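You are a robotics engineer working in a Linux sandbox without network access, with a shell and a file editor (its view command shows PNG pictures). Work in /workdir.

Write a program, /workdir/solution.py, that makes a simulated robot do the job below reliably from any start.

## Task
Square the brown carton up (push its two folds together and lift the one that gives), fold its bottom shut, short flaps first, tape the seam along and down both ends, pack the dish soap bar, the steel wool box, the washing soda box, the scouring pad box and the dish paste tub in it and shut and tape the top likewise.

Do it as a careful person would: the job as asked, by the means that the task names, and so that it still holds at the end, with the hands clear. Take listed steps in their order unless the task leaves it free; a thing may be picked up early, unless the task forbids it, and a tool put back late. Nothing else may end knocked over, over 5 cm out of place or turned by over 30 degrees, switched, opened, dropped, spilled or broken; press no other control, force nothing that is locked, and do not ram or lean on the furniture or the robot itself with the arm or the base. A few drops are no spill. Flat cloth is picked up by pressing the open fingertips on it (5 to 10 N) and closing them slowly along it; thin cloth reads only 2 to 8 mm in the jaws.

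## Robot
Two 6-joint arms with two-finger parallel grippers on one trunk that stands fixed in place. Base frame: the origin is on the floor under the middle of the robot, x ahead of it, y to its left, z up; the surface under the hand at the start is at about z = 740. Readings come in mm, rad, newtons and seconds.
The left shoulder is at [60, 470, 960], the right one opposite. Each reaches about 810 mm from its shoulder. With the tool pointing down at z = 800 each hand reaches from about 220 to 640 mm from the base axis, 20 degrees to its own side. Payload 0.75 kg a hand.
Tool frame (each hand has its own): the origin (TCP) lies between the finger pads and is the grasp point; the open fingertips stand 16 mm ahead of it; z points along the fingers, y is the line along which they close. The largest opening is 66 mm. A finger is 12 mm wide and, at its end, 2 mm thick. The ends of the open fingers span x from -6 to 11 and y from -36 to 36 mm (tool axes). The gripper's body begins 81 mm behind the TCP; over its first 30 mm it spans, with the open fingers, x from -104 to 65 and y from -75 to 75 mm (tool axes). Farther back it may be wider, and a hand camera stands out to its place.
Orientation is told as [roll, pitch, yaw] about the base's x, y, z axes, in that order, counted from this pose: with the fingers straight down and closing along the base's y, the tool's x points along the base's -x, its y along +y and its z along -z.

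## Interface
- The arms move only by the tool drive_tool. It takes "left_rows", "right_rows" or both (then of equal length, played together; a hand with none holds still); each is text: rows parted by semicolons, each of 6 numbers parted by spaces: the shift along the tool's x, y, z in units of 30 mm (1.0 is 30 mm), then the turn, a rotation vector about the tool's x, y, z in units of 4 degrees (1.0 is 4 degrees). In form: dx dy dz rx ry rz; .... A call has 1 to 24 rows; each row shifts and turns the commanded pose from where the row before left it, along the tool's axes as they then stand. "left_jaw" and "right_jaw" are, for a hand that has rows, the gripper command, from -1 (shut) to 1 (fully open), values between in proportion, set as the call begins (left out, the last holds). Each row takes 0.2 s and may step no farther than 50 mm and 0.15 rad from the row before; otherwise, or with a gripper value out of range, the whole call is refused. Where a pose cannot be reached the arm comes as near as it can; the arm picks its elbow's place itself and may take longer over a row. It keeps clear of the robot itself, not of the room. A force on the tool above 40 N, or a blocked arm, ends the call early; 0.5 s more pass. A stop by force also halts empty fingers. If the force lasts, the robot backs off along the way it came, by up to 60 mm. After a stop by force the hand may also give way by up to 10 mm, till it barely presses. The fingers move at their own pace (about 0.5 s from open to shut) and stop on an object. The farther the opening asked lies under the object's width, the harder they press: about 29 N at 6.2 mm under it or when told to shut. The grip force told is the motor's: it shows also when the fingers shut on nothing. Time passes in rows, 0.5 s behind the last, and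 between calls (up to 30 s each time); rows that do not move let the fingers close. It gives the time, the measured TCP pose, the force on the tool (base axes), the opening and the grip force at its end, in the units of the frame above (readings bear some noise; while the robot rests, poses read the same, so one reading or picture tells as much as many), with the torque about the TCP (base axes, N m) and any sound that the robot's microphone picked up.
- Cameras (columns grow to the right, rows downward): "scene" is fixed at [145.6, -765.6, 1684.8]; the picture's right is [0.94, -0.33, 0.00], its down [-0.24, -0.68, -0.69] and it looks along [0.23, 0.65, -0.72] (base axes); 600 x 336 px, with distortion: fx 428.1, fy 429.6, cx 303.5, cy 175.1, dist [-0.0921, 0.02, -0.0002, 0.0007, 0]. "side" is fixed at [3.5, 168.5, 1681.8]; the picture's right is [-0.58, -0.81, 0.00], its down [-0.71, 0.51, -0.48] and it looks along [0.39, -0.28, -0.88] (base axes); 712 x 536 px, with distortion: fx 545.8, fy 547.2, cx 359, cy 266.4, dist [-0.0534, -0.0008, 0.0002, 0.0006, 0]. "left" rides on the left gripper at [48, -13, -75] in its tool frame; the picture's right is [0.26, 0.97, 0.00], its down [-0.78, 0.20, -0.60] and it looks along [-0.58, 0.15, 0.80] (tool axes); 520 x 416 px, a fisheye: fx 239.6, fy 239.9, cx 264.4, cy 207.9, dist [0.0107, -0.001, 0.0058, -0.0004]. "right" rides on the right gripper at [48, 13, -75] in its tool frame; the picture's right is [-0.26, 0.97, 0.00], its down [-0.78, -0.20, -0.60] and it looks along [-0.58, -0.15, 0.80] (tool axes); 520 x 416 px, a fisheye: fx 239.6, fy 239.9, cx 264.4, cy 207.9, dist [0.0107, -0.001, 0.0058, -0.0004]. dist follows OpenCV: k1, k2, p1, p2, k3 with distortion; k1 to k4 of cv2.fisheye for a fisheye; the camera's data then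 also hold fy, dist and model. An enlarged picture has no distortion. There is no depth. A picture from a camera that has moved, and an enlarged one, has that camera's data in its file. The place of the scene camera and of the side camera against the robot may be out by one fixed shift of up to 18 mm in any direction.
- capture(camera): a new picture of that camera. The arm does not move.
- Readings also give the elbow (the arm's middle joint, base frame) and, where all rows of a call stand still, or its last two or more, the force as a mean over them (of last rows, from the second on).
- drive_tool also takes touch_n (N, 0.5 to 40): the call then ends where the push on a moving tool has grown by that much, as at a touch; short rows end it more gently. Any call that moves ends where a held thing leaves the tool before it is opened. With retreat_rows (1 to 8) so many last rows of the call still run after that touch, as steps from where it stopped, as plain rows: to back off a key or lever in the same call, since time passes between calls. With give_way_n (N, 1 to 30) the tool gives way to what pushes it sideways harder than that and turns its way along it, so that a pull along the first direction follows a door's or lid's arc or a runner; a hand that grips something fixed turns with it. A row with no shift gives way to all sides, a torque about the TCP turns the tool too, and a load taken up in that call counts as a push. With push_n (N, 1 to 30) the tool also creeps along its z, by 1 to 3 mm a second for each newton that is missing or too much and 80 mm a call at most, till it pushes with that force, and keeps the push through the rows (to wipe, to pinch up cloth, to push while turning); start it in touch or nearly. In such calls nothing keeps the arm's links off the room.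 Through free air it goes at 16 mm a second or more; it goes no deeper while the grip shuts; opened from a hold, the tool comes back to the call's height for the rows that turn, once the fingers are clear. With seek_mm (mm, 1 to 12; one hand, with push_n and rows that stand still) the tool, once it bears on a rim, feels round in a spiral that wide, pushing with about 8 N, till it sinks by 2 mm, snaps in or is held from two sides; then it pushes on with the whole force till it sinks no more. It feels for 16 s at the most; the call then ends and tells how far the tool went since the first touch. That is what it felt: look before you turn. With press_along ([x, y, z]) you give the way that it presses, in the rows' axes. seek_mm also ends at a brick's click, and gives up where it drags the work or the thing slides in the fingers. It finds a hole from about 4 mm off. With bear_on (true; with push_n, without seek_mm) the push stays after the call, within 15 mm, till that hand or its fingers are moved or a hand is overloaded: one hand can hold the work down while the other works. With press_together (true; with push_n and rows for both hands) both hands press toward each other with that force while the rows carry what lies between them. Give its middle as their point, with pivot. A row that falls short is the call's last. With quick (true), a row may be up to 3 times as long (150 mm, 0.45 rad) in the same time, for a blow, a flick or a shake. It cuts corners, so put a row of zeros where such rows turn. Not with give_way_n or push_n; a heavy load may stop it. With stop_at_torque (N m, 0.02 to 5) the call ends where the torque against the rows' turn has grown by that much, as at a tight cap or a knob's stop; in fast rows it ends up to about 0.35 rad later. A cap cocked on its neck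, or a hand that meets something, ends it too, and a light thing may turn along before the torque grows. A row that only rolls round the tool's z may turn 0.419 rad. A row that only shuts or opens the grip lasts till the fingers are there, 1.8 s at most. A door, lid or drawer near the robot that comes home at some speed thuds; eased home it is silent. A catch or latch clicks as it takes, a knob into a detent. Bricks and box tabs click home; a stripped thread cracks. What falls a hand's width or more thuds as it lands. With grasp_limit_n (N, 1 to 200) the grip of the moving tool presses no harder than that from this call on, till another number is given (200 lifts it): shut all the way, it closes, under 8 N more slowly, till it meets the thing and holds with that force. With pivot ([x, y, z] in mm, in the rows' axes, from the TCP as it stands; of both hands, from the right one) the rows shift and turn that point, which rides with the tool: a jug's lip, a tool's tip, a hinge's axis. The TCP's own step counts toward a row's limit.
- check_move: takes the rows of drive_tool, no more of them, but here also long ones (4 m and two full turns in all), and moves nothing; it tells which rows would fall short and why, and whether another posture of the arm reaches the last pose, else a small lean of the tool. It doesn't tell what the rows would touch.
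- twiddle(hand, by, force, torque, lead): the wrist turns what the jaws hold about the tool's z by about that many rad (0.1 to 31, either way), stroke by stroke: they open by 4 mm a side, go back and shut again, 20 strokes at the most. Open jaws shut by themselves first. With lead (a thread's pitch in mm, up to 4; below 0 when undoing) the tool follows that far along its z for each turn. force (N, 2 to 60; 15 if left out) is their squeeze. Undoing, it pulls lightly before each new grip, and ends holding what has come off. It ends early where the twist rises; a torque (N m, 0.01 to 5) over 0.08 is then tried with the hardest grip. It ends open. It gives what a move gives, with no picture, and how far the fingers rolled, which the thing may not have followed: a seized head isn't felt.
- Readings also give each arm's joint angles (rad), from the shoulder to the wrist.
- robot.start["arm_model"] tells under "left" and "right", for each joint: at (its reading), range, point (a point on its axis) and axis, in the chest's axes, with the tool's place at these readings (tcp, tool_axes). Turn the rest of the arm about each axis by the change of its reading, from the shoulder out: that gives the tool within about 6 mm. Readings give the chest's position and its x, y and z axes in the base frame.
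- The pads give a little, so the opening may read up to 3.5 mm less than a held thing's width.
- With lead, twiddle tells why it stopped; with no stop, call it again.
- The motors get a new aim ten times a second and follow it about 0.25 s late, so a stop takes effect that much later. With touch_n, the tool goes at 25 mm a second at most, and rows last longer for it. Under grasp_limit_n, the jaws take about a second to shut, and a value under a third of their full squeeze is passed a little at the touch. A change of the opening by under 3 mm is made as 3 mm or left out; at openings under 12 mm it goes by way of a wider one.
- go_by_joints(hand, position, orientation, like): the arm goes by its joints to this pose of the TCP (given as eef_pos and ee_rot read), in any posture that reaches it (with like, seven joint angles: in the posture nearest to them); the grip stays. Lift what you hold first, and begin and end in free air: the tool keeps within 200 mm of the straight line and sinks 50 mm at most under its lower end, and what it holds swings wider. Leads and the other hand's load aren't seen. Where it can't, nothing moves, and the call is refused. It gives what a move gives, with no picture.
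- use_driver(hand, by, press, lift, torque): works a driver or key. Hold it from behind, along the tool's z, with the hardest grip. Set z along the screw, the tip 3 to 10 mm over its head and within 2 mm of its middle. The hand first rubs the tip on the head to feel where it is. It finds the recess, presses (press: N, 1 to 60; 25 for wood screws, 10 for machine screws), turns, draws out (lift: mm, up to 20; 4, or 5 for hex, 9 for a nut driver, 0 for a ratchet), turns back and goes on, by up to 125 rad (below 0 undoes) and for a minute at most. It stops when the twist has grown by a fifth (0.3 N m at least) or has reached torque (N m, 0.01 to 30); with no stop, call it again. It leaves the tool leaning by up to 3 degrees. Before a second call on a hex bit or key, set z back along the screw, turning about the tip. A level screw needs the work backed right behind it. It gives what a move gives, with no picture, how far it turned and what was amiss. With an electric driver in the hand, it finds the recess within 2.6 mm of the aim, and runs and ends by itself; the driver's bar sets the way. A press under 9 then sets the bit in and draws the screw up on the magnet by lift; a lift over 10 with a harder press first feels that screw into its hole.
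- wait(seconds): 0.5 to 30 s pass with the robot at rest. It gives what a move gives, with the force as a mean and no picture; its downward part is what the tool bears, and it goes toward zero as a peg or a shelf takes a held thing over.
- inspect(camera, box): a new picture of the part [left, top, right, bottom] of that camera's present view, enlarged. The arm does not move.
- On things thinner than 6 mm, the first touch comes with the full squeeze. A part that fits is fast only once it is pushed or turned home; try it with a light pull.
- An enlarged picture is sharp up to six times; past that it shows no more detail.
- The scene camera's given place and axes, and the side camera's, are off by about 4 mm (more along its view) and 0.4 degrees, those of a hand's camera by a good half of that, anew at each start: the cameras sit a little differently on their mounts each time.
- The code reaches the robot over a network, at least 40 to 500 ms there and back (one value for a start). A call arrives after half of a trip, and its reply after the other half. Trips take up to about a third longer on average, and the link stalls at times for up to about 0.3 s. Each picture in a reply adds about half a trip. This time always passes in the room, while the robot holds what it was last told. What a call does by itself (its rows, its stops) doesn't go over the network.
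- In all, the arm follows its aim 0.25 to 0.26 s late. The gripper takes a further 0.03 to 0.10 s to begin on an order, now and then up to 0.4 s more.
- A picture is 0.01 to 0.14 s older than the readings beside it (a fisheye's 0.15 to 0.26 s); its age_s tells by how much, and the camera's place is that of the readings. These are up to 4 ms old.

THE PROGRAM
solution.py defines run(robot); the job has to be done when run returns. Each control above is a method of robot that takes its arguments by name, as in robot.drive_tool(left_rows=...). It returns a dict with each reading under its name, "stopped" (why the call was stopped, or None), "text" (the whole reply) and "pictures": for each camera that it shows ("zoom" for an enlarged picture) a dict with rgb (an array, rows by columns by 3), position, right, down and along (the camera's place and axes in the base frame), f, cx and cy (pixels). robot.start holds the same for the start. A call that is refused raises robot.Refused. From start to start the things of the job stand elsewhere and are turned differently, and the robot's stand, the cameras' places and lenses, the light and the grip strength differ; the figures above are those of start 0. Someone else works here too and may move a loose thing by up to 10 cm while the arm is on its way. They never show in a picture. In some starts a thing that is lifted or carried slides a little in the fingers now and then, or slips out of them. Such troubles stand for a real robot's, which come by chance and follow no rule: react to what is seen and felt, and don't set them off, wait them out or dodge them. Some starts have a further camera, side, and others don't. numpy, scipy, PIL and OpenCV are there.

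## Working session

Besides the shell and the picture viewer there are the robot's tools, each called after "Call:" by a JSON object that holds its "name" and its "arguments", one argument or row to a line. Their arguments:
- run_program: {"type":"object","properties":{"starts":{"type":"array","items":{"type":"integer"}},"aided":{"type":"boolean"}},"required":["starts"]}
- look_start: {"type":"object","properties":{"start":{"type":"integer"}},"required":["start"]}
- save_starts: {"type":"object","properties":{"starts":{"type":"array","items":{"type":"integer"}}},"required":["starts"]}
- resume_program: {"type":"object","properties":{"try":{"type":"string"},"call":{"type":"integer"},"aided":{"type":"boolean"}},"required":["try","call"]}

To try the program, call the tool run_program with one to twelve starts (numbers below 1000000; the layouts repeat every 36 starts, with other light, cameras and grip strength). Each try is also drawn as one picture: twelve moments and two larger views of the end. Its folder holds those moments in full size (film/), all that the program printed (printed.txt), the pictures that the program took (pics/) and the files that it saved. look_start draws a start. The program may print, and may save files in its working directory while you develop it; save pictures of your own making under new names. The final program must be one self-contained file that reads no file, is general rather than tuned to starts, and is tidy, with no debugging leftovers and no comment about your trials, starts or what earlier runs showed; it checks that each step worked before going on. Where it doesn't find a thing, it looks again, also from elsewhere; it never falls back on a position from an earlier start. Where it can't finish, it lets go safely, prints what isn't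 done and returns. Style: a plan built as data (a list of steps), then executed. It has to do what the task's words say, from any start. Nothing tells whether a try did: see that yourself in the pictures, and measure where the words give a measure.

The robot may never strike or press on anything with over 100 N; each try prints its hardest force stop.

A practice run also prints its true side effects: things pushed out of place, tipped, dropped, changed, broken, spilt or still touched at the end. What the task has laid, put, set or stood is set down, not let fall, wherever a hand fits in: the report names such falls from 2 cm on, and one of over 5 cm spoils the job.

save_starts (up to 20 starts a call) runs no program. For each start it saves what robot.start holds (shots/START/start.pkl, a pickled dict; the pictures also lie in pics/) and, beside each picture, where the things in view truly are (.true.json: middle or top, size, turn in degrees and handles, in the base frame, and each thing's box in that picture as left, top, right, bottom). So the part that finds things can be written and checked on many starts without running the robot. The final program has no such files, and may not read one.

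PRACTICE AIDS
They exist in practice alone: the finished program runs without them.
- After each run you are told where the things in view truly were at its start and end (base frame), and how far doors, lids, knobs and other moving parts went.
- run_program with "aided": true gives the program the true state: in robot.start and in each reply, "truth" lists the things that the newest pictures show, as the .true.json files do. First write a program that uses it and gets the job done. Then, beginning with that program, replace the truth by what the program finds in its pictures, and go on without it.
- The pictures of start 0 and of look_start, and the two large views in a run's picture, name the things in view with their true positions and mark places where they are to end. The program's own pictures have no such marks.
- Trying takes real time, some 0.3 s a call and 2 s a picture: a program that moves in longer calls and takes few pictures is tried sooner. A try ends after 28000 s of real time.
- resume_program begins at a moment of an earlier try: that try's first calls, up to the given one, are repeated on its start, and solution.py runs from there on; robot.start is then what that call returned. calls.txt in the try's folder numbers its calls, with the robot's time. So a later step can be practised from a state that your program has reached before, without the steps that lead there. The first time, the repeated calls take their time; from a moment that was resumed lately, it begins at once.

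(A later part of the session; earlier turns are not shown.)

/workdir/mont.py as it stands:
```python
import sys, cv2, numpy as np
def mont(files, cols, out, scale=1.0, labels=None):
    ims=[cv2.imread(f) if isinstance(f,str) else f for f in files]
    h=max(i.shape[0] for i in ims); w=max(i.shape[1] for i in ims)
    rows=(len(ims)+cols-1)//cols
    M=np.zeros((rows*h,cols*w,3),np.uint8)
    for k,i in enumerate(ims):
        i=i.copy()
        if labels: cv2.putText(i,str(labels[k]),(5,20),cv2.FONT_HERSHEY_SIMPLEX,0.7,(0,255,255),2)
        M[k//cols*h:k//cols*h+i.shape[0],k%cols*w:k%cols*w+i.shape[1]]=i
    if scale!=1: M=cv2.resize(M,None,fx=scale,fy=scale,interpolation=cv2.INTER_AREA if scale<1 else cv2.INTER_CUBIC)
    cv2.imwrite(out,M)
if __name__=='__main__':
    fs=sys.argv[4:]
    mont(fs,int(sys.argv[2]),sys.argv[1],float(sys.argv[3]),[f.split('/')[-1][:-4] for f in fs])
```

```bash
cd /workdir; for r in 025 028 034 035 041 045; do echo "=== $r"; cat runs/${r}_start20/solution.py; done; ls runs
```

```text
=== 025
import sys; sys.path.insert(0,'/workdir')
from lib import *
def edge(P,R,x): return (A(*P)-R@A(x,0,16),R)
def run(robot):
    b=Bot(robot,CAL20); X=441; yA=170
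    ez=lambda h,x:(b.pose(h)[0]+b.pose(h)[1]@A(x,0,16))
    def see(tag=''): b.zoomat('side',A(441,0,800),560); print(tag,'L',ez('left',9),b.F('left'),'R',ez('right',-3),b.F('right')); b.angles()
    RL=lambda t:Rx(-t)@frame([0,0,-1],[-1,0,0]); RR=lambda t:Rx(t)@frame([0,0,-1],[-1,0,0])
    L=lambda y,dz=0,t=22:edge([X,y,740+12*sn(t)-3+dz],RL(t),9); R=lambda y,dz=0,t=26:edge([X,y,740+12*sn(t)-3+dz],RR(t),-3)
    b.path(left=[L(yA+10,60)],right=[R(yA-348,160),R(yA-348,60)],jaws={'left':50,'right':50})
    b.path(left=[L(yA+10)],right=[R(yA-348)],step=10,hold=1)
    b.path(left=[L(yA-10)],right=[R(yA-333)],step=5,hold=1); see()
    b.path(left=[L(yA-14),L(yA-17)],right=[R(yA-329,20),R(yA-324,32)],step=5,hold=1); see()
    def st(a,dn=0):
        y=yA-3-60*min(1,(a-15)/70); B=A(y-200,743.5); C=B+142*A(-cs(a),sn(a)); d=unit(A(y,743.5)-C)
        k=np.interp(a,[15,45,90],[12,8,5]); C=C+k*d-A(0,dn)
        return L(y-k,0,np.interp(a,[35,75],[22,42])),edge([X,*C],RR(np.interp(a,[35,90],[26,35])),-3)
    for aa in([20,28,36,44],[52,60,68,76],[80,84,88]):
        S=[st(a,np.interp(a,[70,88],[0,18])) for a in aa]
        b.path(left=[s[0] for s in S],right=[s[1] for s in S],step=8); see(aa[-1])
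    b.dump()
    p,Rl=b.aim['left']; b.path(left=[(p+A(0,40,15),Rl),(p+A(0,170,100),Rl)],step=15); see('left gone')
    for aa in([95,100,110],[120,130,140]):
        b.path(right=[st(a,18)[1] for a in aa],step=8); see(aa[-1])
    b.call('wait',seconds=3)
    b.path(right=[st(a,dn)[1] for a,dn in((130,14),(120,8),(110,2),(100,-4),(90,-10),(80,-30))],step=8); see('back')
    b.rel('right',[0,-60,30]); see('rest')
=== 028
import sys; sys.path.insert(0,'/workdir')
from lib import *
import glob
def edge(P,R,x): return (A(*P)-R@A(x,0,16),R)
def run(robot):
    b=Bot(robot,CAL20); X=441; yA=170; b.load(glob.glob('/workdir/runs/025_start20/state_*')[0])
    ez=lambda h,x:(b.pose(h)[0]+b.pose(h)[1]@A(x,0,16))
    def see(tag=''): b.zoomat('side',A(441,0,800),560); print(tag,'R',ez('right',-3),b.F('right'),end=''); b.angles()
    RR=lambda t:Rx(t)@frame([0,0,-1],[-1,0,0])
    def st(a,dn=0,k=5):
        y=yA-63; B=A(y-200,743.5); C=B+142*A(-cs(a),sn(a)); d=unit(A(y,743.5)-C)
        C=C+k*d-A(0,dn)
        return edge([X,*C],RR(35),-3)
    b.path(right=[st(90,30)],step=8); see('press')
    p,Rl=b.aim['left']; b.path(left=[(p+A(0,40,15),Rl),(p+A(0,170,100),Rl)],step=15); see('left gone')
    RL=Rx(-15)@frame([0,0,-1],[-1,0,0])
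    def lt(a,dn): return edge([X+5,-92+45-140*cs(a),747+140*sn(a)-dn],RL,-3)
    b.path(left=[edge([X,270,960],RL,-3),lt(96,-60),lt(96,-10)]); b.path(left=[lt(96,22)],step=8); see('left on'); print(ez('left',-3),b.F('left'))
    b.path(right=[st(94,12),st(94,-15,-15),st(90,-30,-80)],step=8); see('right off'); print(ez('left',-3),b.F('left'))
    for aa in([(100,22),(104,22)],[(110,20),(116,18)],[(124,14),(132,11)],[(138,10)]):
        b.path(left=[lt(*a) for a in aa],step=6); see(aa[-1]); print(ez('left',-3),b.F('left'))
    b.call('wait',seconds=12); see()
    b.dump()
    b.path(left=[lt(a,dn) for a,dn in((130,4),(120,2),(110,0),(100,-4),(90,-10),(90,-30))],step=8); see('back')
=== 034
import sys; sys.path.insert(0,'/workdir')
from dev import *
def run(robot):
    b=resume(robot,'/workdir/runs/032_start20/state_85.pkl')
    c=A(392,5,908); Y=A(0,1,0); C=(390,5,900)
    def hands(th,r,off,lean):
        out={}
        for h,s in(('left',1),('right',-1)):
            R=Rx(-s*lean)@R0; n=s*Y*cs(th)+Z*sn(th); d=-s*Y*sn(th)+Z*cs(th)
            out[h]=tip(c+s*101.75*Y+r*d+(off+3)*n,R)
        return out
    def seq(L,**k):
        H=[hands(*l) for l in L]; return b.path(left=[h['left'] for h in H],right=[h['right'] for h in H],**k)
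    for top,off,wait in((135,0,30),(135,-10,30),(135,-20,30),(135,-10,120)):
        seq([(t,36,0,np.interp(t,[60,120],[25,10])) for t in(60,80,100,120)]+[(135,36,off,10)],step=10,hold=2); see(b,C,450,f'at {top} {off}')
        for _ in range(wait//30): b.call('wait',seconds=30)
        see(b,C,450,'held')
        seq([(t,36,4,np.interp(t,[60,120],[25,10])) for t in(120,100,80,60,40)],step=10,hold=2); see(b,C,450,'rest')
    b.call('wait',seconds=30); see(b,C,450,'later')
    b.dump()
=== 035
import sys; sys.path.insert(0,'/workdir')
from dev import *
def run(robot):
    b=resume(robot,'/workdir/runs/034_start20/state_114.pkl'); V=(400,0,900)
    b.path(left=[(A(390,150,1010),Rx(-25)@R0),(A(330,280,1030),R0)],right=[(A(390,-140,1010),Rx(25)@R0)])
    def pin(C,psi,z):
        d=az(psi); n=np.cross(Z,d); return (A(*C,z)+71.75*n,framex(-Z+0.25*d,-d))
    b.path(right=[pin((390,6),90,1015)],jaws={'right':30},ang=8); b.path(right=[pin((390,6),90,964)],step=15); b.settle('right'); b.jaw('right',0)
    b.path(right=[pin(A(390,6)+f*A(5,-6),90+60*f,965) for f in np.linspace(0.1,1,10)],hold=1); b.settle('right')
    b.jaw('right',30); b.rel('right',[0,0,55]); see(b,V,450)
    c=A(395,0,912); d=az(150); n=np.cross(Z,d)
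    def hands(th,r,off,lean):
        out={}
        for h,s in(('left',-1),('right',1)):
            R=framex(-Z*cs(lean)-s*n*sn(lean),n if s>0 else d); m=s*n*cs(th)+Z*sn(th); e=-s*n*sn(th)+Z*cs(th)
            out[h]=tipat(c+s*71.75*n+r*e+(off+2)*m,R,-m)
        return out
    def seq(L,**k):
        H=[hands(*l) for l in L]; return b.path(left=[h['left'] for h in H],right=[h['right'] for h in H],**k)
    seq([(0,105,30,30)],jaws={'left':0,'right':0},ang=8); seq([(0,40,20,30)]); b.settle('left','right'); see(b,V,450)
    seq([(t,40,-4,30) for t in(0,15,30)],step=10,hold=1); see(b,V,450)
    seq([(t,40,-4,30) for t in(45,60)],step=10,hold=1); see(b,V,450)
    seq([(t,40,o,30) for t,o in((75,-6),(90,-10))],step=10,hold=1); see(b,V,450)
    seq([(90,40,-20,30)],step=10,hold=1); see(b,V,450)
    b.call('wait',seconds=12); see(b,V,450)
    b.dump()
    seq([(t,40,4,30) for t in(90,70,50,30)],step=10,hold=1); see(b,V,450)
    b.dump()
    print([t for t in b.truth if 'inside' in t['name']])
=== 041
import sys; sys.path.insert(0,'/workdir')
from dev import *
def run(robot):
    b=resume(robot,'/workdir/runs/035_start20/state_141.pkl'); V=(400,0,900)
    c=A(400,1,912); d=az(150); n=np.cross(Z,d); RL=T_(-110,35)
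    L=lambda s,t,z,f=0:(*tipat(c-s*d-t*n+(z+2)*Z,RL,-Z),-f*Z)
    R1=b.aim['left'][1]
    b.path(left=[tipat(c-31*n+6*Z,R1,-Z)],step=8)
    b.path(left=[L(30,20,6)],step=8); see(b,V,450)
    b.path(left=[L(42,-10,5),L(42,-10,0,14)],step=8,hold=1); see(b,V,450)
    RR=b.aim['right'][1]
    b.path(right=[tipat(c+31*n+14*Z,RR,-Z),(A(330,-120,1010),RR)],step=15); see(b,V,450)
    print([t for t in b.truth if 'inside' in t['name']])
    b.path(right=[(A(400,-250,1020),T_(60,50)),(A(620,-220,900),T_(60,45)),(A(677,-135,815),T_(60,45))],jaws={'right':66})
    b.go('right',[677,-135,779],step=10); R=T_(65,48)
    b.go('right',[590,-125,779],R,step=10); b.go('right',[612,-125,779],R,step=10); b.go('right',[620,-108,768],R,step=10); b.settle('right')
    b.jaw('right',0)
    def sg(): b.zoomat('side',b.pose('right')[0]-A(0,0,120),450); guninfo(b)
    G=A(0,0,4)
    b.path(right=[([615,-125,880],T_(62,48),G),([590,-170,1020],T_(50,45),G),([520,-240,1070],T_(45,38),G)],step=10,ang=3,hold=3); sg()
    b.jaw('right',0,grasp_limit_n=14); b.rel('right',[0,0,0],hold=5)
    b.jaw('right',0,grasp_limit_n=200); sg(); b.report(); b.angles()
    b.dump()
=== 045
import sys; sys.path.insert(0,'/workdir')
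from dev import *
def run(robot):
    b=resume(robot,'/workdir/runs/041_start20/state_162.pkl'); V=(400,0,900)
    c=A(400,0,912); d=az(-31); n=np.cross(Z,d); b.zoomat('side',b.pose('right')[0]-A(0,0,120),450); gm=gunfix(b)
    def G(s,z,lean,fs=0,fz=0):
        P=c+s*d+z*Z; p,R=gunat(gm,P,d,lean); f=fs*d+fz*Z; com=P+(R@gm[1])@A(125,50,0)
        return p,R,A(0,0,6)+f,(np.cross(P-p,f)+np.cross(com-p,5*Z))/1000
    def look(tag='',cam='scene'):
        p,R=b.pose('right'); b.zoomat(cam,p+R@gm[0]+60*Z,400); g=gunfix(b)
        if g: e=p+R@g[0]-c; print(f'#{b.n}',tag,'s,t,z',A(e@d,e@n,e[2]),'Fr',b.F('right'),'Mw',round(b.M('right')@n,2),'dp',b.pose('right')[0]-b.aim['right'][0])
    p,R=b.aim['right']
    b.path(right=[(p+A(-20,20,110),R,A(0,0,5)),G(-60,60,5),G(-145,40,5),G(-140,-55,5)],step=15,ang=3,hold=2)
    b.path(right=[G(-120,-55,5),G(-108,-55,5,6)],step=5,hold=2); look('touch')
    b.path(right=[G(-108,0,5,6,2),G(-108,14,5,4,2)],step=5,hold=1); look('corner')
    b.path(right=[G(-100,18,6,3,0),G(-85,16,8,2,-3)],step=4,hold=1); look('on')
    b.path(right=[G(-70,14,10,2,-7),G(-30,14,10,2,-7)],step=5,hold=1); look('half')
    RL=T_(-110,35); L=lambda s,t,z,f=0:(*tipat(c+s*d+t*n+(z+2)*Z,RL,-Z),-f*Z)
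    b.path(left=[L(42,-10,6),L(30,45,6),L(30,48,0,18)],step=10,hold=1); look('left moved'); b.angles()
    b.path(right=[G(30,14,30,2,-7),G(85,14,50,2,-7)],step=6,ang=3,hold=1); look('far','side'); b.angles()
    b.dump()
    b.path(right=[G(103,12,58,0,-5),G(112,6,62,-2,-4),G(112,-4,65,-5,-2)],step=4,ang=3,hold=1); look('corner2','side')
    b.path(right=[G(108,-15,65,-6,-2),G(108,-55,65,-6,-2)],step=5,hold=1); look('down','side'); b.angles()
    b.dump()
    b.path(right=[G(112,-55,50,-4)],step=5,ang=3,hold=1); look('50','side')
    b.path(right=[G(120,-55,35,-3)],step=5,ang=3,hold=1); look('35','side')
    b.path(right=[G(150,-55,25)],step=5,ang=3,hold=1); look('off','side')
    b.path(right=[G(170,30,10)],step=15,ang=3)
    b.path(left=[L(30,48,20),L(0,170,100)],step=15)
    b.zoomat('side',c,300); b.zoomat('scene',c,300); b.angles(); b.dump()
003_start20
004_start0
005_start2
005_start4
006_start3
007_start20
008_start20
009_start17
009_start20
010_start20
011_start20
012_start20
013_start20
014_start20
015_start20
016_start20
017_start20
018_start20
019_start20
020_start20
021_start20
022_start20
023_start20
024_start20
025_start20
026_start20
027_start20
028_start20
029_start20
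030_start20
031_start20
032_start20
033_start20
034_start20
035_start20
036_start20
037_start20
038_start20
039_start20
040_start20
041_start20
042_start20
043_start20
044_start20
045_start20
```

```bash
cd /workdir; cat ba.py; cat st.py; python3 st.py | head -50; cat shots/20/pics/000_side.true.json | head -120
```

```text
from lib import *
import json,glob,sys
from scipy.optimize import least_squares
from scipy.ndimage import map_coordinates
def truth(s):
    T={}
    for f in glob.glob(f'shots/{s}/pics/*.true.json'):
        for t in json.load(open(f))['things']: T[t['name']]=t
    return T
def segs_for(T,pos):
    S=[]
    for k,t in T.items():
        if k.split()[-1] in('bar','box'):
            R=Rz(t['yaw']); c=A(*t['centre']); h=A(*t['size'])/2; v=R.T@(pos-c)
            vis=lambda ax,sg: sg*v[ax]>h[ax]+3
            for ax in range(3):
                a,b_=[i for i in range(3) if i!=ax]
                for sa in(-1,1):
                    for sb in(-1,1):
                        if vis(a,sa)!=vis(b_,sb):
                            p=np.zeros(3); p[a]=sa*h[a]; p[b_]=sb*h[b_]; e=np.zeros(3); e[ax]=h[ax]
                            S.append((c+R@(p-e*.85),c+R@(p+e*.85)))
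    c=A(441,0,0)
    for sx in(-1,1):
        S.append((c+A(sx*120.5,-160,750.5),c+A(sx*120.5,20,753.5)))
        S.append((c+A(sx*120.5,40,742),c+A(sx*120.5,160,742)))
        S.append((c+A(sx*58,-167,750),c+A(sx*115,-167,750)))
    S.append((c+A(-45,-171,750),c+A(45,-171,750)))
    S.append((c+A(-45,171,745),c+A(45,171,745)))
    return S
def samples(S,step=8):
    P=[];D=[]
    for a,b in S:
        n=max(2,int(np.linalg.norm(b-a)/step))
        for t in np.linspace(0,1,n): P.append(a+(b-a)*t); D.append(unit(b-a))
    return np.array(P),np.array(D)
def moved(c,x,p):
    R=rv(x[:3]); return dict(c,position=p+R@(c['position']-p)+x[3:],right=R@c['right'],down=R@c['down'],along=R@c['along'])
def fitview(c,h,T,x0=None):
    p=np.array(c['last'][h+'_eef_pos']); P,D=samples(segs_for(T,c['position']))
    rgb=cv2.GaussianBlur(c['rgb'].astype(np.float32),(0,0),0.8); L=np.log(rgb+12)
    F=np.stack([L[...,0]-L[...,1],L[...,2]-L[...,1],L[...,1]*0.35],-1)
    dark=cv2.dilate((rgb.max(2)<62).astype(np.uint8),np.ones((7,7)))
    dark=cv2.morphologyEx(dark,cv2.MORPH_OPEN,np.ones((15,15)))
    G=np.sqrt((cv2.Sobel(F,-1,1,0)**2+cv2.Sobel(F,-1,0,1)**2).sum(2))/8; G=np.minimum(G,0.06)*(1-dark)
    Gb=cv2.GaussianBlur(G,(0,0),2.)
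    if x0 is None:
        best=[]
        g=np.radians(np.arange(-7,7.1,1.0))
        for a in g:
            for b in g:
                for e in g[::2]:
                    x=A(a,b,e,0,0,0); uv=project(moved(c,x,p),P[::2])
                    best.append((map_coordinates(Gb,uv.T[::-1],order=0).sum(),tuple(x)))
        x=np.array(max(best)[1])
    else: x=x0.copy()
    for rg in(7,5,4,3,2):
        cc=moved(c,x,p); uv=project(cc,P); t=project(cc,P+D)-uv; t/=np.linalg.norm(t,axis=1)[:,None]; n=t[:,::-1]*[1,-1]
        o=np.arange(-rg-1,rg+1.1,0.5); X=(uv[:,None]+n[:,None]*o[None,:,None]).astype(np.float32)
        pr=cv2.remap(F,X[...,0],X[...,1],cv2.INTER_LINEAR,borderValue=np.nan); dk=cv2.remap(dark,X[...,0],X[...,1],0,borderValue=1).max(1)
        g=np.nan_to_num(np.linalg.norm(pr[:,4:]-pr[:,:-4],axis=2))*np.exp(-(o[2:-2]/rg)**2/2); k=g.argmax(1)
        w=np.where(g>0.7*g.max(1)[:,None],g,0)*(abs(np.arange(g.shape[1])-k[:,None])<4); off=(w*o[2:-2]).sum(1)/(w.sum(1)+1e-9)
        ok=(g.max(1)>0.05)&(dk==0)
        if ok.sum()<25: return None
        tg=(uv+n*off[:,None])[ok]
        f=lambda x: np.r_[((project(moved(c,x,p),P[ok])-tg)*n[ok]).sum(1),x[3:]/15]
        r=least_squares(f,x,loss='cauchy',f_scale=0.7,x_scale=[.01]*3+[5]*3); x=r.x
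    cov=np.linalg.inv(r.jac.T@r.jac)
    return x,ok.sum(),np.median(abs(r.fun)),np.sqrt(np.diag(cov)),(P[ok],tg,n[ok])
if __name__=='__main__':
  for run,s in(('runs/009_start20',20),('runs/009_start17',17)):
    T=truth(s); out=[]
    for h in('right','left'):
        for f in sorted(glob.glob(f'{run}/*_{h}.pkl')):
            c=loadpic(f); r=fitview(c,h,T)
            if r is None: continue
            x,n,e,sd,obs=r; R=rpy(c['last'][h+'_ee_rot']); q=np.array(c['last'][h+'_joint angles'])[[0,1,3,4,5,6]]
            out.append((h,f,x,n,e,sd,obs,q))
            if n>60 and e<0.5: print(s,h[0],f[-13:-9],n,f'{e:.2f}','rot',np.degrees(x[:3]),'tool',np.degrees(R.T@x[:3]),'dp',x[3:],'sd',sd[3:].max().round(1),'q',q)
    pickle.dump(out,open(f'ba{s}.pkl','wb'))
from lay import *
for s in range(36):
    T=truth(s); o=[]
    for k in('brown carton','dish soap bar','steel wool box','washing soda box','scouring pad box','dish paste tub','red tape gun'):
        t=T.get(k); o.append('%4.0f,%4.0f/%4.0f'%(*t['centre'][:2],t['yaw']) if t else '      -       ')
    sh=[t for n,t in T.items() if 'folded' in n]
    print('%2d'%s,' |'.join(o), [ (n,t['centre'][:2]) for n,t in T.items() if not any(k in n for k in('carton','soap','wool','soda','pad','tub','gun'))][:1])
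 0  344, 105/ -65 | 293,-170/ -79 | 377,-204/ -86 | 455,-193/  77 | 543,-201/ -87 | 634,-155/ 177 |      -        [('purple t-shirt', [487.0, -605.0])]
 1  403, 170/ -61 | 341,-135/-166 | 439,-156/ -87 | 533,-126/-156 | 630,-206/ -91 | 729,-230/  85 |      -        []
 2  428, 188/ -81 | 295,-149/ -92 | 367,-133/ -97 | 455,-132/ -64 | 537,-155/ -91 | 642,-218/ 102 |      -        [('folded blue t-shirt', [411.0, -324.0])]
 3  441,  70/ -90 | 347,-230/ -94 | 425,-255/ -92 | 506,-255/ -89 | 596,-247/  72 | 713,-333/  21 |      -        []
 4  331,   3/ -67 | 287,-303/ -93 | 367,-307/ -88 | 455,-281/ -94 | 537,-305/ -91 | 617,-327/  61 |      -        [('folded blue t-shirt', [411.0, -474.0])]
 5  447,  58/ -92 | 378,-247/ -82 | 464,-244/ -96 | 544,-248/ -97 | 633,-245/-101 | 723,-293/ -69 |      -        []
 6  447,  86/ -99 | 324,-193/ -88 | 453,-222/  88 | 539,-233/ -70 | 725,-344/-178 | 646,-201/ 163 |      -        []
 7  385,  84/ -72 | 308,-244/ -90 | 384,-243/ -99 | 464,-240/ -98 | 557,-216/ -57 | 618,-367/  -3 |      -        [('folded blue t-shirt', [411.0, -424.0])]
 8  449, 155/ -77 | 328,-123/ -84 | 411,-150/ -84 | 534,-158/  81 | 724,-210/ 122 | 618,-151/ -69 |      -        [('purple t-shirt', [537.0, -555.0])]
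 9  391,  25/ -97 | 300,-273/ -92 | 392,-272/ -70 | 615,-294/  95 | 541,-250/ -98 | 689,-299/  -2 |      -        [('folded blue t-shirt', [411.0, -474.0])]
10  374, 192/ -81 | 320,-115/  85 | 407,-114/  84 | 475,-113/ -90 | 629,-116/ -62 | 674,-222/-164 |      -        [('purple t-shirt', [537.0, -555.0])]
11  468,  74/ -82 | 335,-228/ -75 | 430,-227/ -89 | 501,-244/ -93 | 583,-211/ -82 | 722,-247/ -78 |      -        [('folded blue t-shirt', [461.0, -424.0])]
12  424, 135/ -99 | 334,-181/ -87 | 425,-174/ -78 | 506,-178/-106 | 596,-193/-105 | 690,-268/  -3 |      -        []
13  473, 154/ -86 | 339,-129/ -63 | 432,-148/ -88 | 502,-155/  86 | 579,-131/  84 | 671,-181/  50 |      -        [('folded blue t-shirt', [461.0, -324.0])]
14  431, 160/-124 | 304,-124/ -89 | 396,-147/ -91 | 469,-135/ -75 | 584,-113/-124 | 697,-209/ -80 |      -        [('folded blue t-shirt', [411.0, -324.0])]
15  448, 180/ -78 | 302,-247/ -91 | 395,-116/ -85 | 503,-111/ -88 | 579,-131/ -95 | 665,-203/ 176 | 680, 109/  89 [('purple t-shirt', [537.0, -555.0])]
16  372, 138/ -76 | 294,-199/ -95 | 365,-161/ -89 | 458,-165/ -79 | 614,-173/ -87 | 629,-341/ -95 |      -        [('purple t-shirt', [487.0, -605.0])]
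17  441,  70/ -90 | 337,-246/ -16 | 502,-214/ 159 | 674,-329/ 170 | 587,-255/ -91 | 706,-243/-161 |      -        [('folded blue t-shirt', [461.0, -424.0])]
18  468, 131/ -96 | 308,-223/  85 | 427,-152/ -95 | 515,-157/ -99 | 658,-135/  28 | 698,-248/-108 |      -        []
19  443,  45/-108 | 300,-280/ -88 | 378,-301/ -90 | 452,-291/ -92 | 531,-293/ -91 | 631,-305/ 160 |      -        []
20  441,  70/ -90 | 344,-255/ -88 | 425,-255/ -92 | 506,-255/ -89 | 587,-255/ -91 | 650,-343/-104 |      -        [('folded blue t-shirt', [461.0, -424.0])]
21  371, 128/-107 | 289,-166/-101 | 377,-191/  87 | 460,-160/ -97 | 530,-173/ -92 | 616,-154/  -2 |      -        []
22  470,  93/-100 | 331,-239/-134 | 426,-202/-106 | 507,-212/ -96 | 587,-255/ -91 | 686,-267/ 128 |      -        [('purple t-shirt', [537.0, -655.0])]
23  414,  92/ -99 | 297,-224/-100 | 375,-229/ -89 | 450,-227/ -76 | 595,-237/ -81 | 603,-351/ -51 | 608,   7/  86 []
24  308, 212/ -85 | 297, -90/ -92 | 373, -79/ -95 | 460, -71/ -87 | 595, -99/-114 | 596,-249/ -94 | 600, 167/  94 []
25  430, 168/ -97 | 298,-137/ -76 | 694,-255/ -24 | 416,-150/ -61 | 560,-133/ -94 | 647,-142/ 173 |      -        [('purple t-shirt', [487.0, -555.0])]
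26  391, 120/ -90 | 294,-205/ -88 | 375,-205/ -92 | 456,-205/ -89 | 537,-205/ -91 | 656,-283/-178 |      -        []
27  460,  78/ -84 | 315,-224/ 101 | 414,-238/-116 | 521,-219/  24 | 661,-220/   3 | 636,-380/  19 |      -        []
28  474,  62/-117 | 324,-230/ -88 | 454,-249/-102 | 560,-241/ -87 | 652,-341/ -84 | 733,-289/-179 |      -        [('folded blue t-shirt', [461.0, -424.0])]
29  418,  60/ -63 | 330,-236/-141 | 425,-255/ -92 | 509,-222/-113 | 593,-255/ -88 | 716,-270/  28 |      -        []
30  391, 120/ -90 | 294,-205/ -88 | 623,-295/  -3 | 383,-213/ -13 | 482,-204/ -92 | 621,-195/ -90 |      -        [('folded blue t-shirt', [411.0, -374.0])]
31  405, 157/-108 | 509,-145/  90 | 688,-237/  91 | 363,-148/ 155 | 599,-246/ -36 | 610,-133/-156 |      -        [('purple t-shirt', [487.0, -555.0])]
32  456, 107/ -92 | 329,-247/ -96 | 413,-175/ -85 | 503,-219/ -88 | 710,-228/   3 | 613,-216/ -34 |      -        [('folded blue t-shirt', [461.0, -424.0])]
33  421, 199/ -97 | 324,-163/ -15 | 427, -92/-101 | 639,-277/ -90 | 518,-123/   8 | 634,-165/-170 |      -        [('purple t-shirt', [537.0, -555.0])]
34  440, 172/-111 | 321,-143/ 108 | 417,-126/  -2 | 506,-118/-101 | 588,-123/ -86 | 712,-247/ -12 |      -        []
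35  479,  55/-107 | 335,-221/ -54 | 676,-303/ 164 | 446,-262/-168 | 548,-263/  13 | 666,-215/  20 |      -        [('folded blue t-shirt', [461.0, -424.0])]
{"time_s": 0.0, "things": [{"name": "brown carton", "centre": [441.0, 70.0, 742.0], "size": [200.0, 101.0, 4.0], "yaw": -90.0, "tilt": 0, "foot_top_z": [740.0, 743.0], "box": [395, 351, 517, 426]}, {"name": "dish soap bar", "centre": [344.0, -255.0, 755.0], "size": [80.0, 50.0, 30.0], "yaw": -88.0, "tilt": 0, "foot_top_z": [740.0, 770.0], "box": [356, 202, 402, 244]}, {"name": "brown carton inside", "top": [396.0, 70.0, 813.0], "size": [188.0, 128.0], "yaw": -90.0}, {"name": "steel wool box", "centre": [425.0, -255.0, 760.0], "size": [75.0, 50.0, 40.0], "yaw": -92.0, "tilt": 0, "foot_top_z": [740.0, 780.0], "box": [319, 211, 362, 257]}, {"name": "washing soda box", "centre": [506.0, -255.0, 758.0], "size": [70.0, 45.0, 36.0], "yaw": -89.0, "tilt": 0, "foot_top_z": [740.0, 776.0], "box": [280, 227, 321, 271]}, {"name": "scouring pad box", "centre": [587.0, -255.0, 759.0], "size": [80.0, 50.0, 38.0], "yaw": -91.0, "tilt": 0, "foot_top_z": [740.0, 778.0], "box": [234, 239, 281, 289]}, {"name": "dish paste tub", "centre": [650.0, -343.0, 759.0], "size": [57.0, 57.0, 38.0], "yaw": -104.0, "tilt": 0, "foot_top_z": [740.0, 778.0], "box": [187, 230, 221, 266]}, {"name": "brown carton left wall", "centre": [441.0, 100.0, 748.0], "moves": "turns", "axis": [-1.0, 0.0, 0.0], "pivot": [441.0, 30.0, 749.0], "now": 2.0, "shut_open": [90.0, 0.0], "box": [400, 326, 515, 422]}, {"name": "brown carton left bottom flap", "centre": [359.0, 100.0, 748.0], "handles": [[331.0, 78.0, 749.0]], "moves": "turns", "axis": [0.0, -1.0, 0.03], "pivot": [394.0, 100.0, 748.0], "now": 0.0, "shut_open": [90.0, 0.0], "box": [453, 310, 551, 390]}, {"name":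 "folded blue t-shirt", "centre": [461.0, -424.0, 770.0], "size": [180.0, 199.0, 20.0], "yaw": -89.0, "tilt": 0, "foot_top_z": [760.0, 781.0], "box": [228, 161, 340, 226]}, {"name": "brown carton front bottom flap", "centre": [355.0, 70.0, 742.0], "handles": [[327.0, 102.0, 742.0]], "moves": "turns", "axis": [0.0, 1.0, 0.0], "pivot": [390.0, 70.0, 742.0], "now": 0.0, "shut_open": [90.0, 0.0], "box": [453, 309, 552, 390]}, {"name": "folded cream t-shirt", "centre": [467.0, -419.0, 750.0], "size": [180.0, 199.0, 20.0], "yaw": -91.0, "tilt": 0, "foot_top_z": [737.0, 762.0], "box": [228, 197, 338, 238]}, {"name": "brown carton left top flap", "centre": [523.0, 100.0, 748.0], "handles": [[551.0, 100.0, 748.0]], "moves": "turns", "axis": [0.0, 1.0, -0.03], "pivot": [488.0, 100.0, 748.0], "now": 0.0, "shut_open": [90.0, 0.0], "box": [359, 352, 459, 445]}, {"name": "brown carton front top flap", "centre": [527.0, 70.0, 742.0], "handles": [[555.0, 70.0, 742.0]], "moves": "turns", "axis": [0.0, -1.0, 0.0], "pivot": [492.0, 70.0, 742.0], "now": 0.0, "shut_open": [90.0, 0.0], "box": [336, 348, 457, 448]}, {"name": "brown carton back wall", "centre": [441.0, -70.0, 751.0], "moves": "turns", "axis": [-1.0, 0.0, 0.0], "pivot": [441.0, -170.0, 749.0], "now": 178.0, "shut_open": [90.0, 0.0], "box": [330, 255, 454, 353]}, {"name": "brown carton back bottom flap", "centre": [355.0, -70.0, 751.0], "handles": [[327.0, -102.0, 751.0]], "moves": "turns", "axis": [0.0, -1.0, 0.0], "pivot": [390.0, -70.0, 751.0], "now": 0.0, "shut_open": [90.0, 0.0], "box": [383, 244, 488, 324]}]}
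```

```bash
cd /workdir; ls runs/045_start20 | head -50; python3 mont.py v/m.png 2 1.0 shots/20/pics/000_scene.png shots/20/pics/000_side.png shots/20/pics/000_left.png shots/20/pics/000_right.png; ls v | head -50
```

```text
163_zside.pkl
163_zside.png
167_zscene.pkl
167_zscene.png
169_zscene.pkl
169_zscene.png
171_zscene.pkl
171_zscene.png
173_zscene.pkl
173_zscene.png
175_zscene.pkl
175_zscene.png
178_zside.pkl
178_zside.png
180_zside.pkl
180_zside.png
182_zside.pkl
182_zside.png
184_zside.pkl
184_zside.png
186_zside.pkl
186_zside.png
188_zside.pkl
188_zside.png
191_zside.pkl
191_zside.png
192_zscene.pkl
192_zscene.png
calls.txt
film
film.png
pics
printed.txt
solution.py
state_178.pkl
state_182.pkl
state_192.pkl
a.png
b.png
l0.png
l1.png
l2.png
m.png
```

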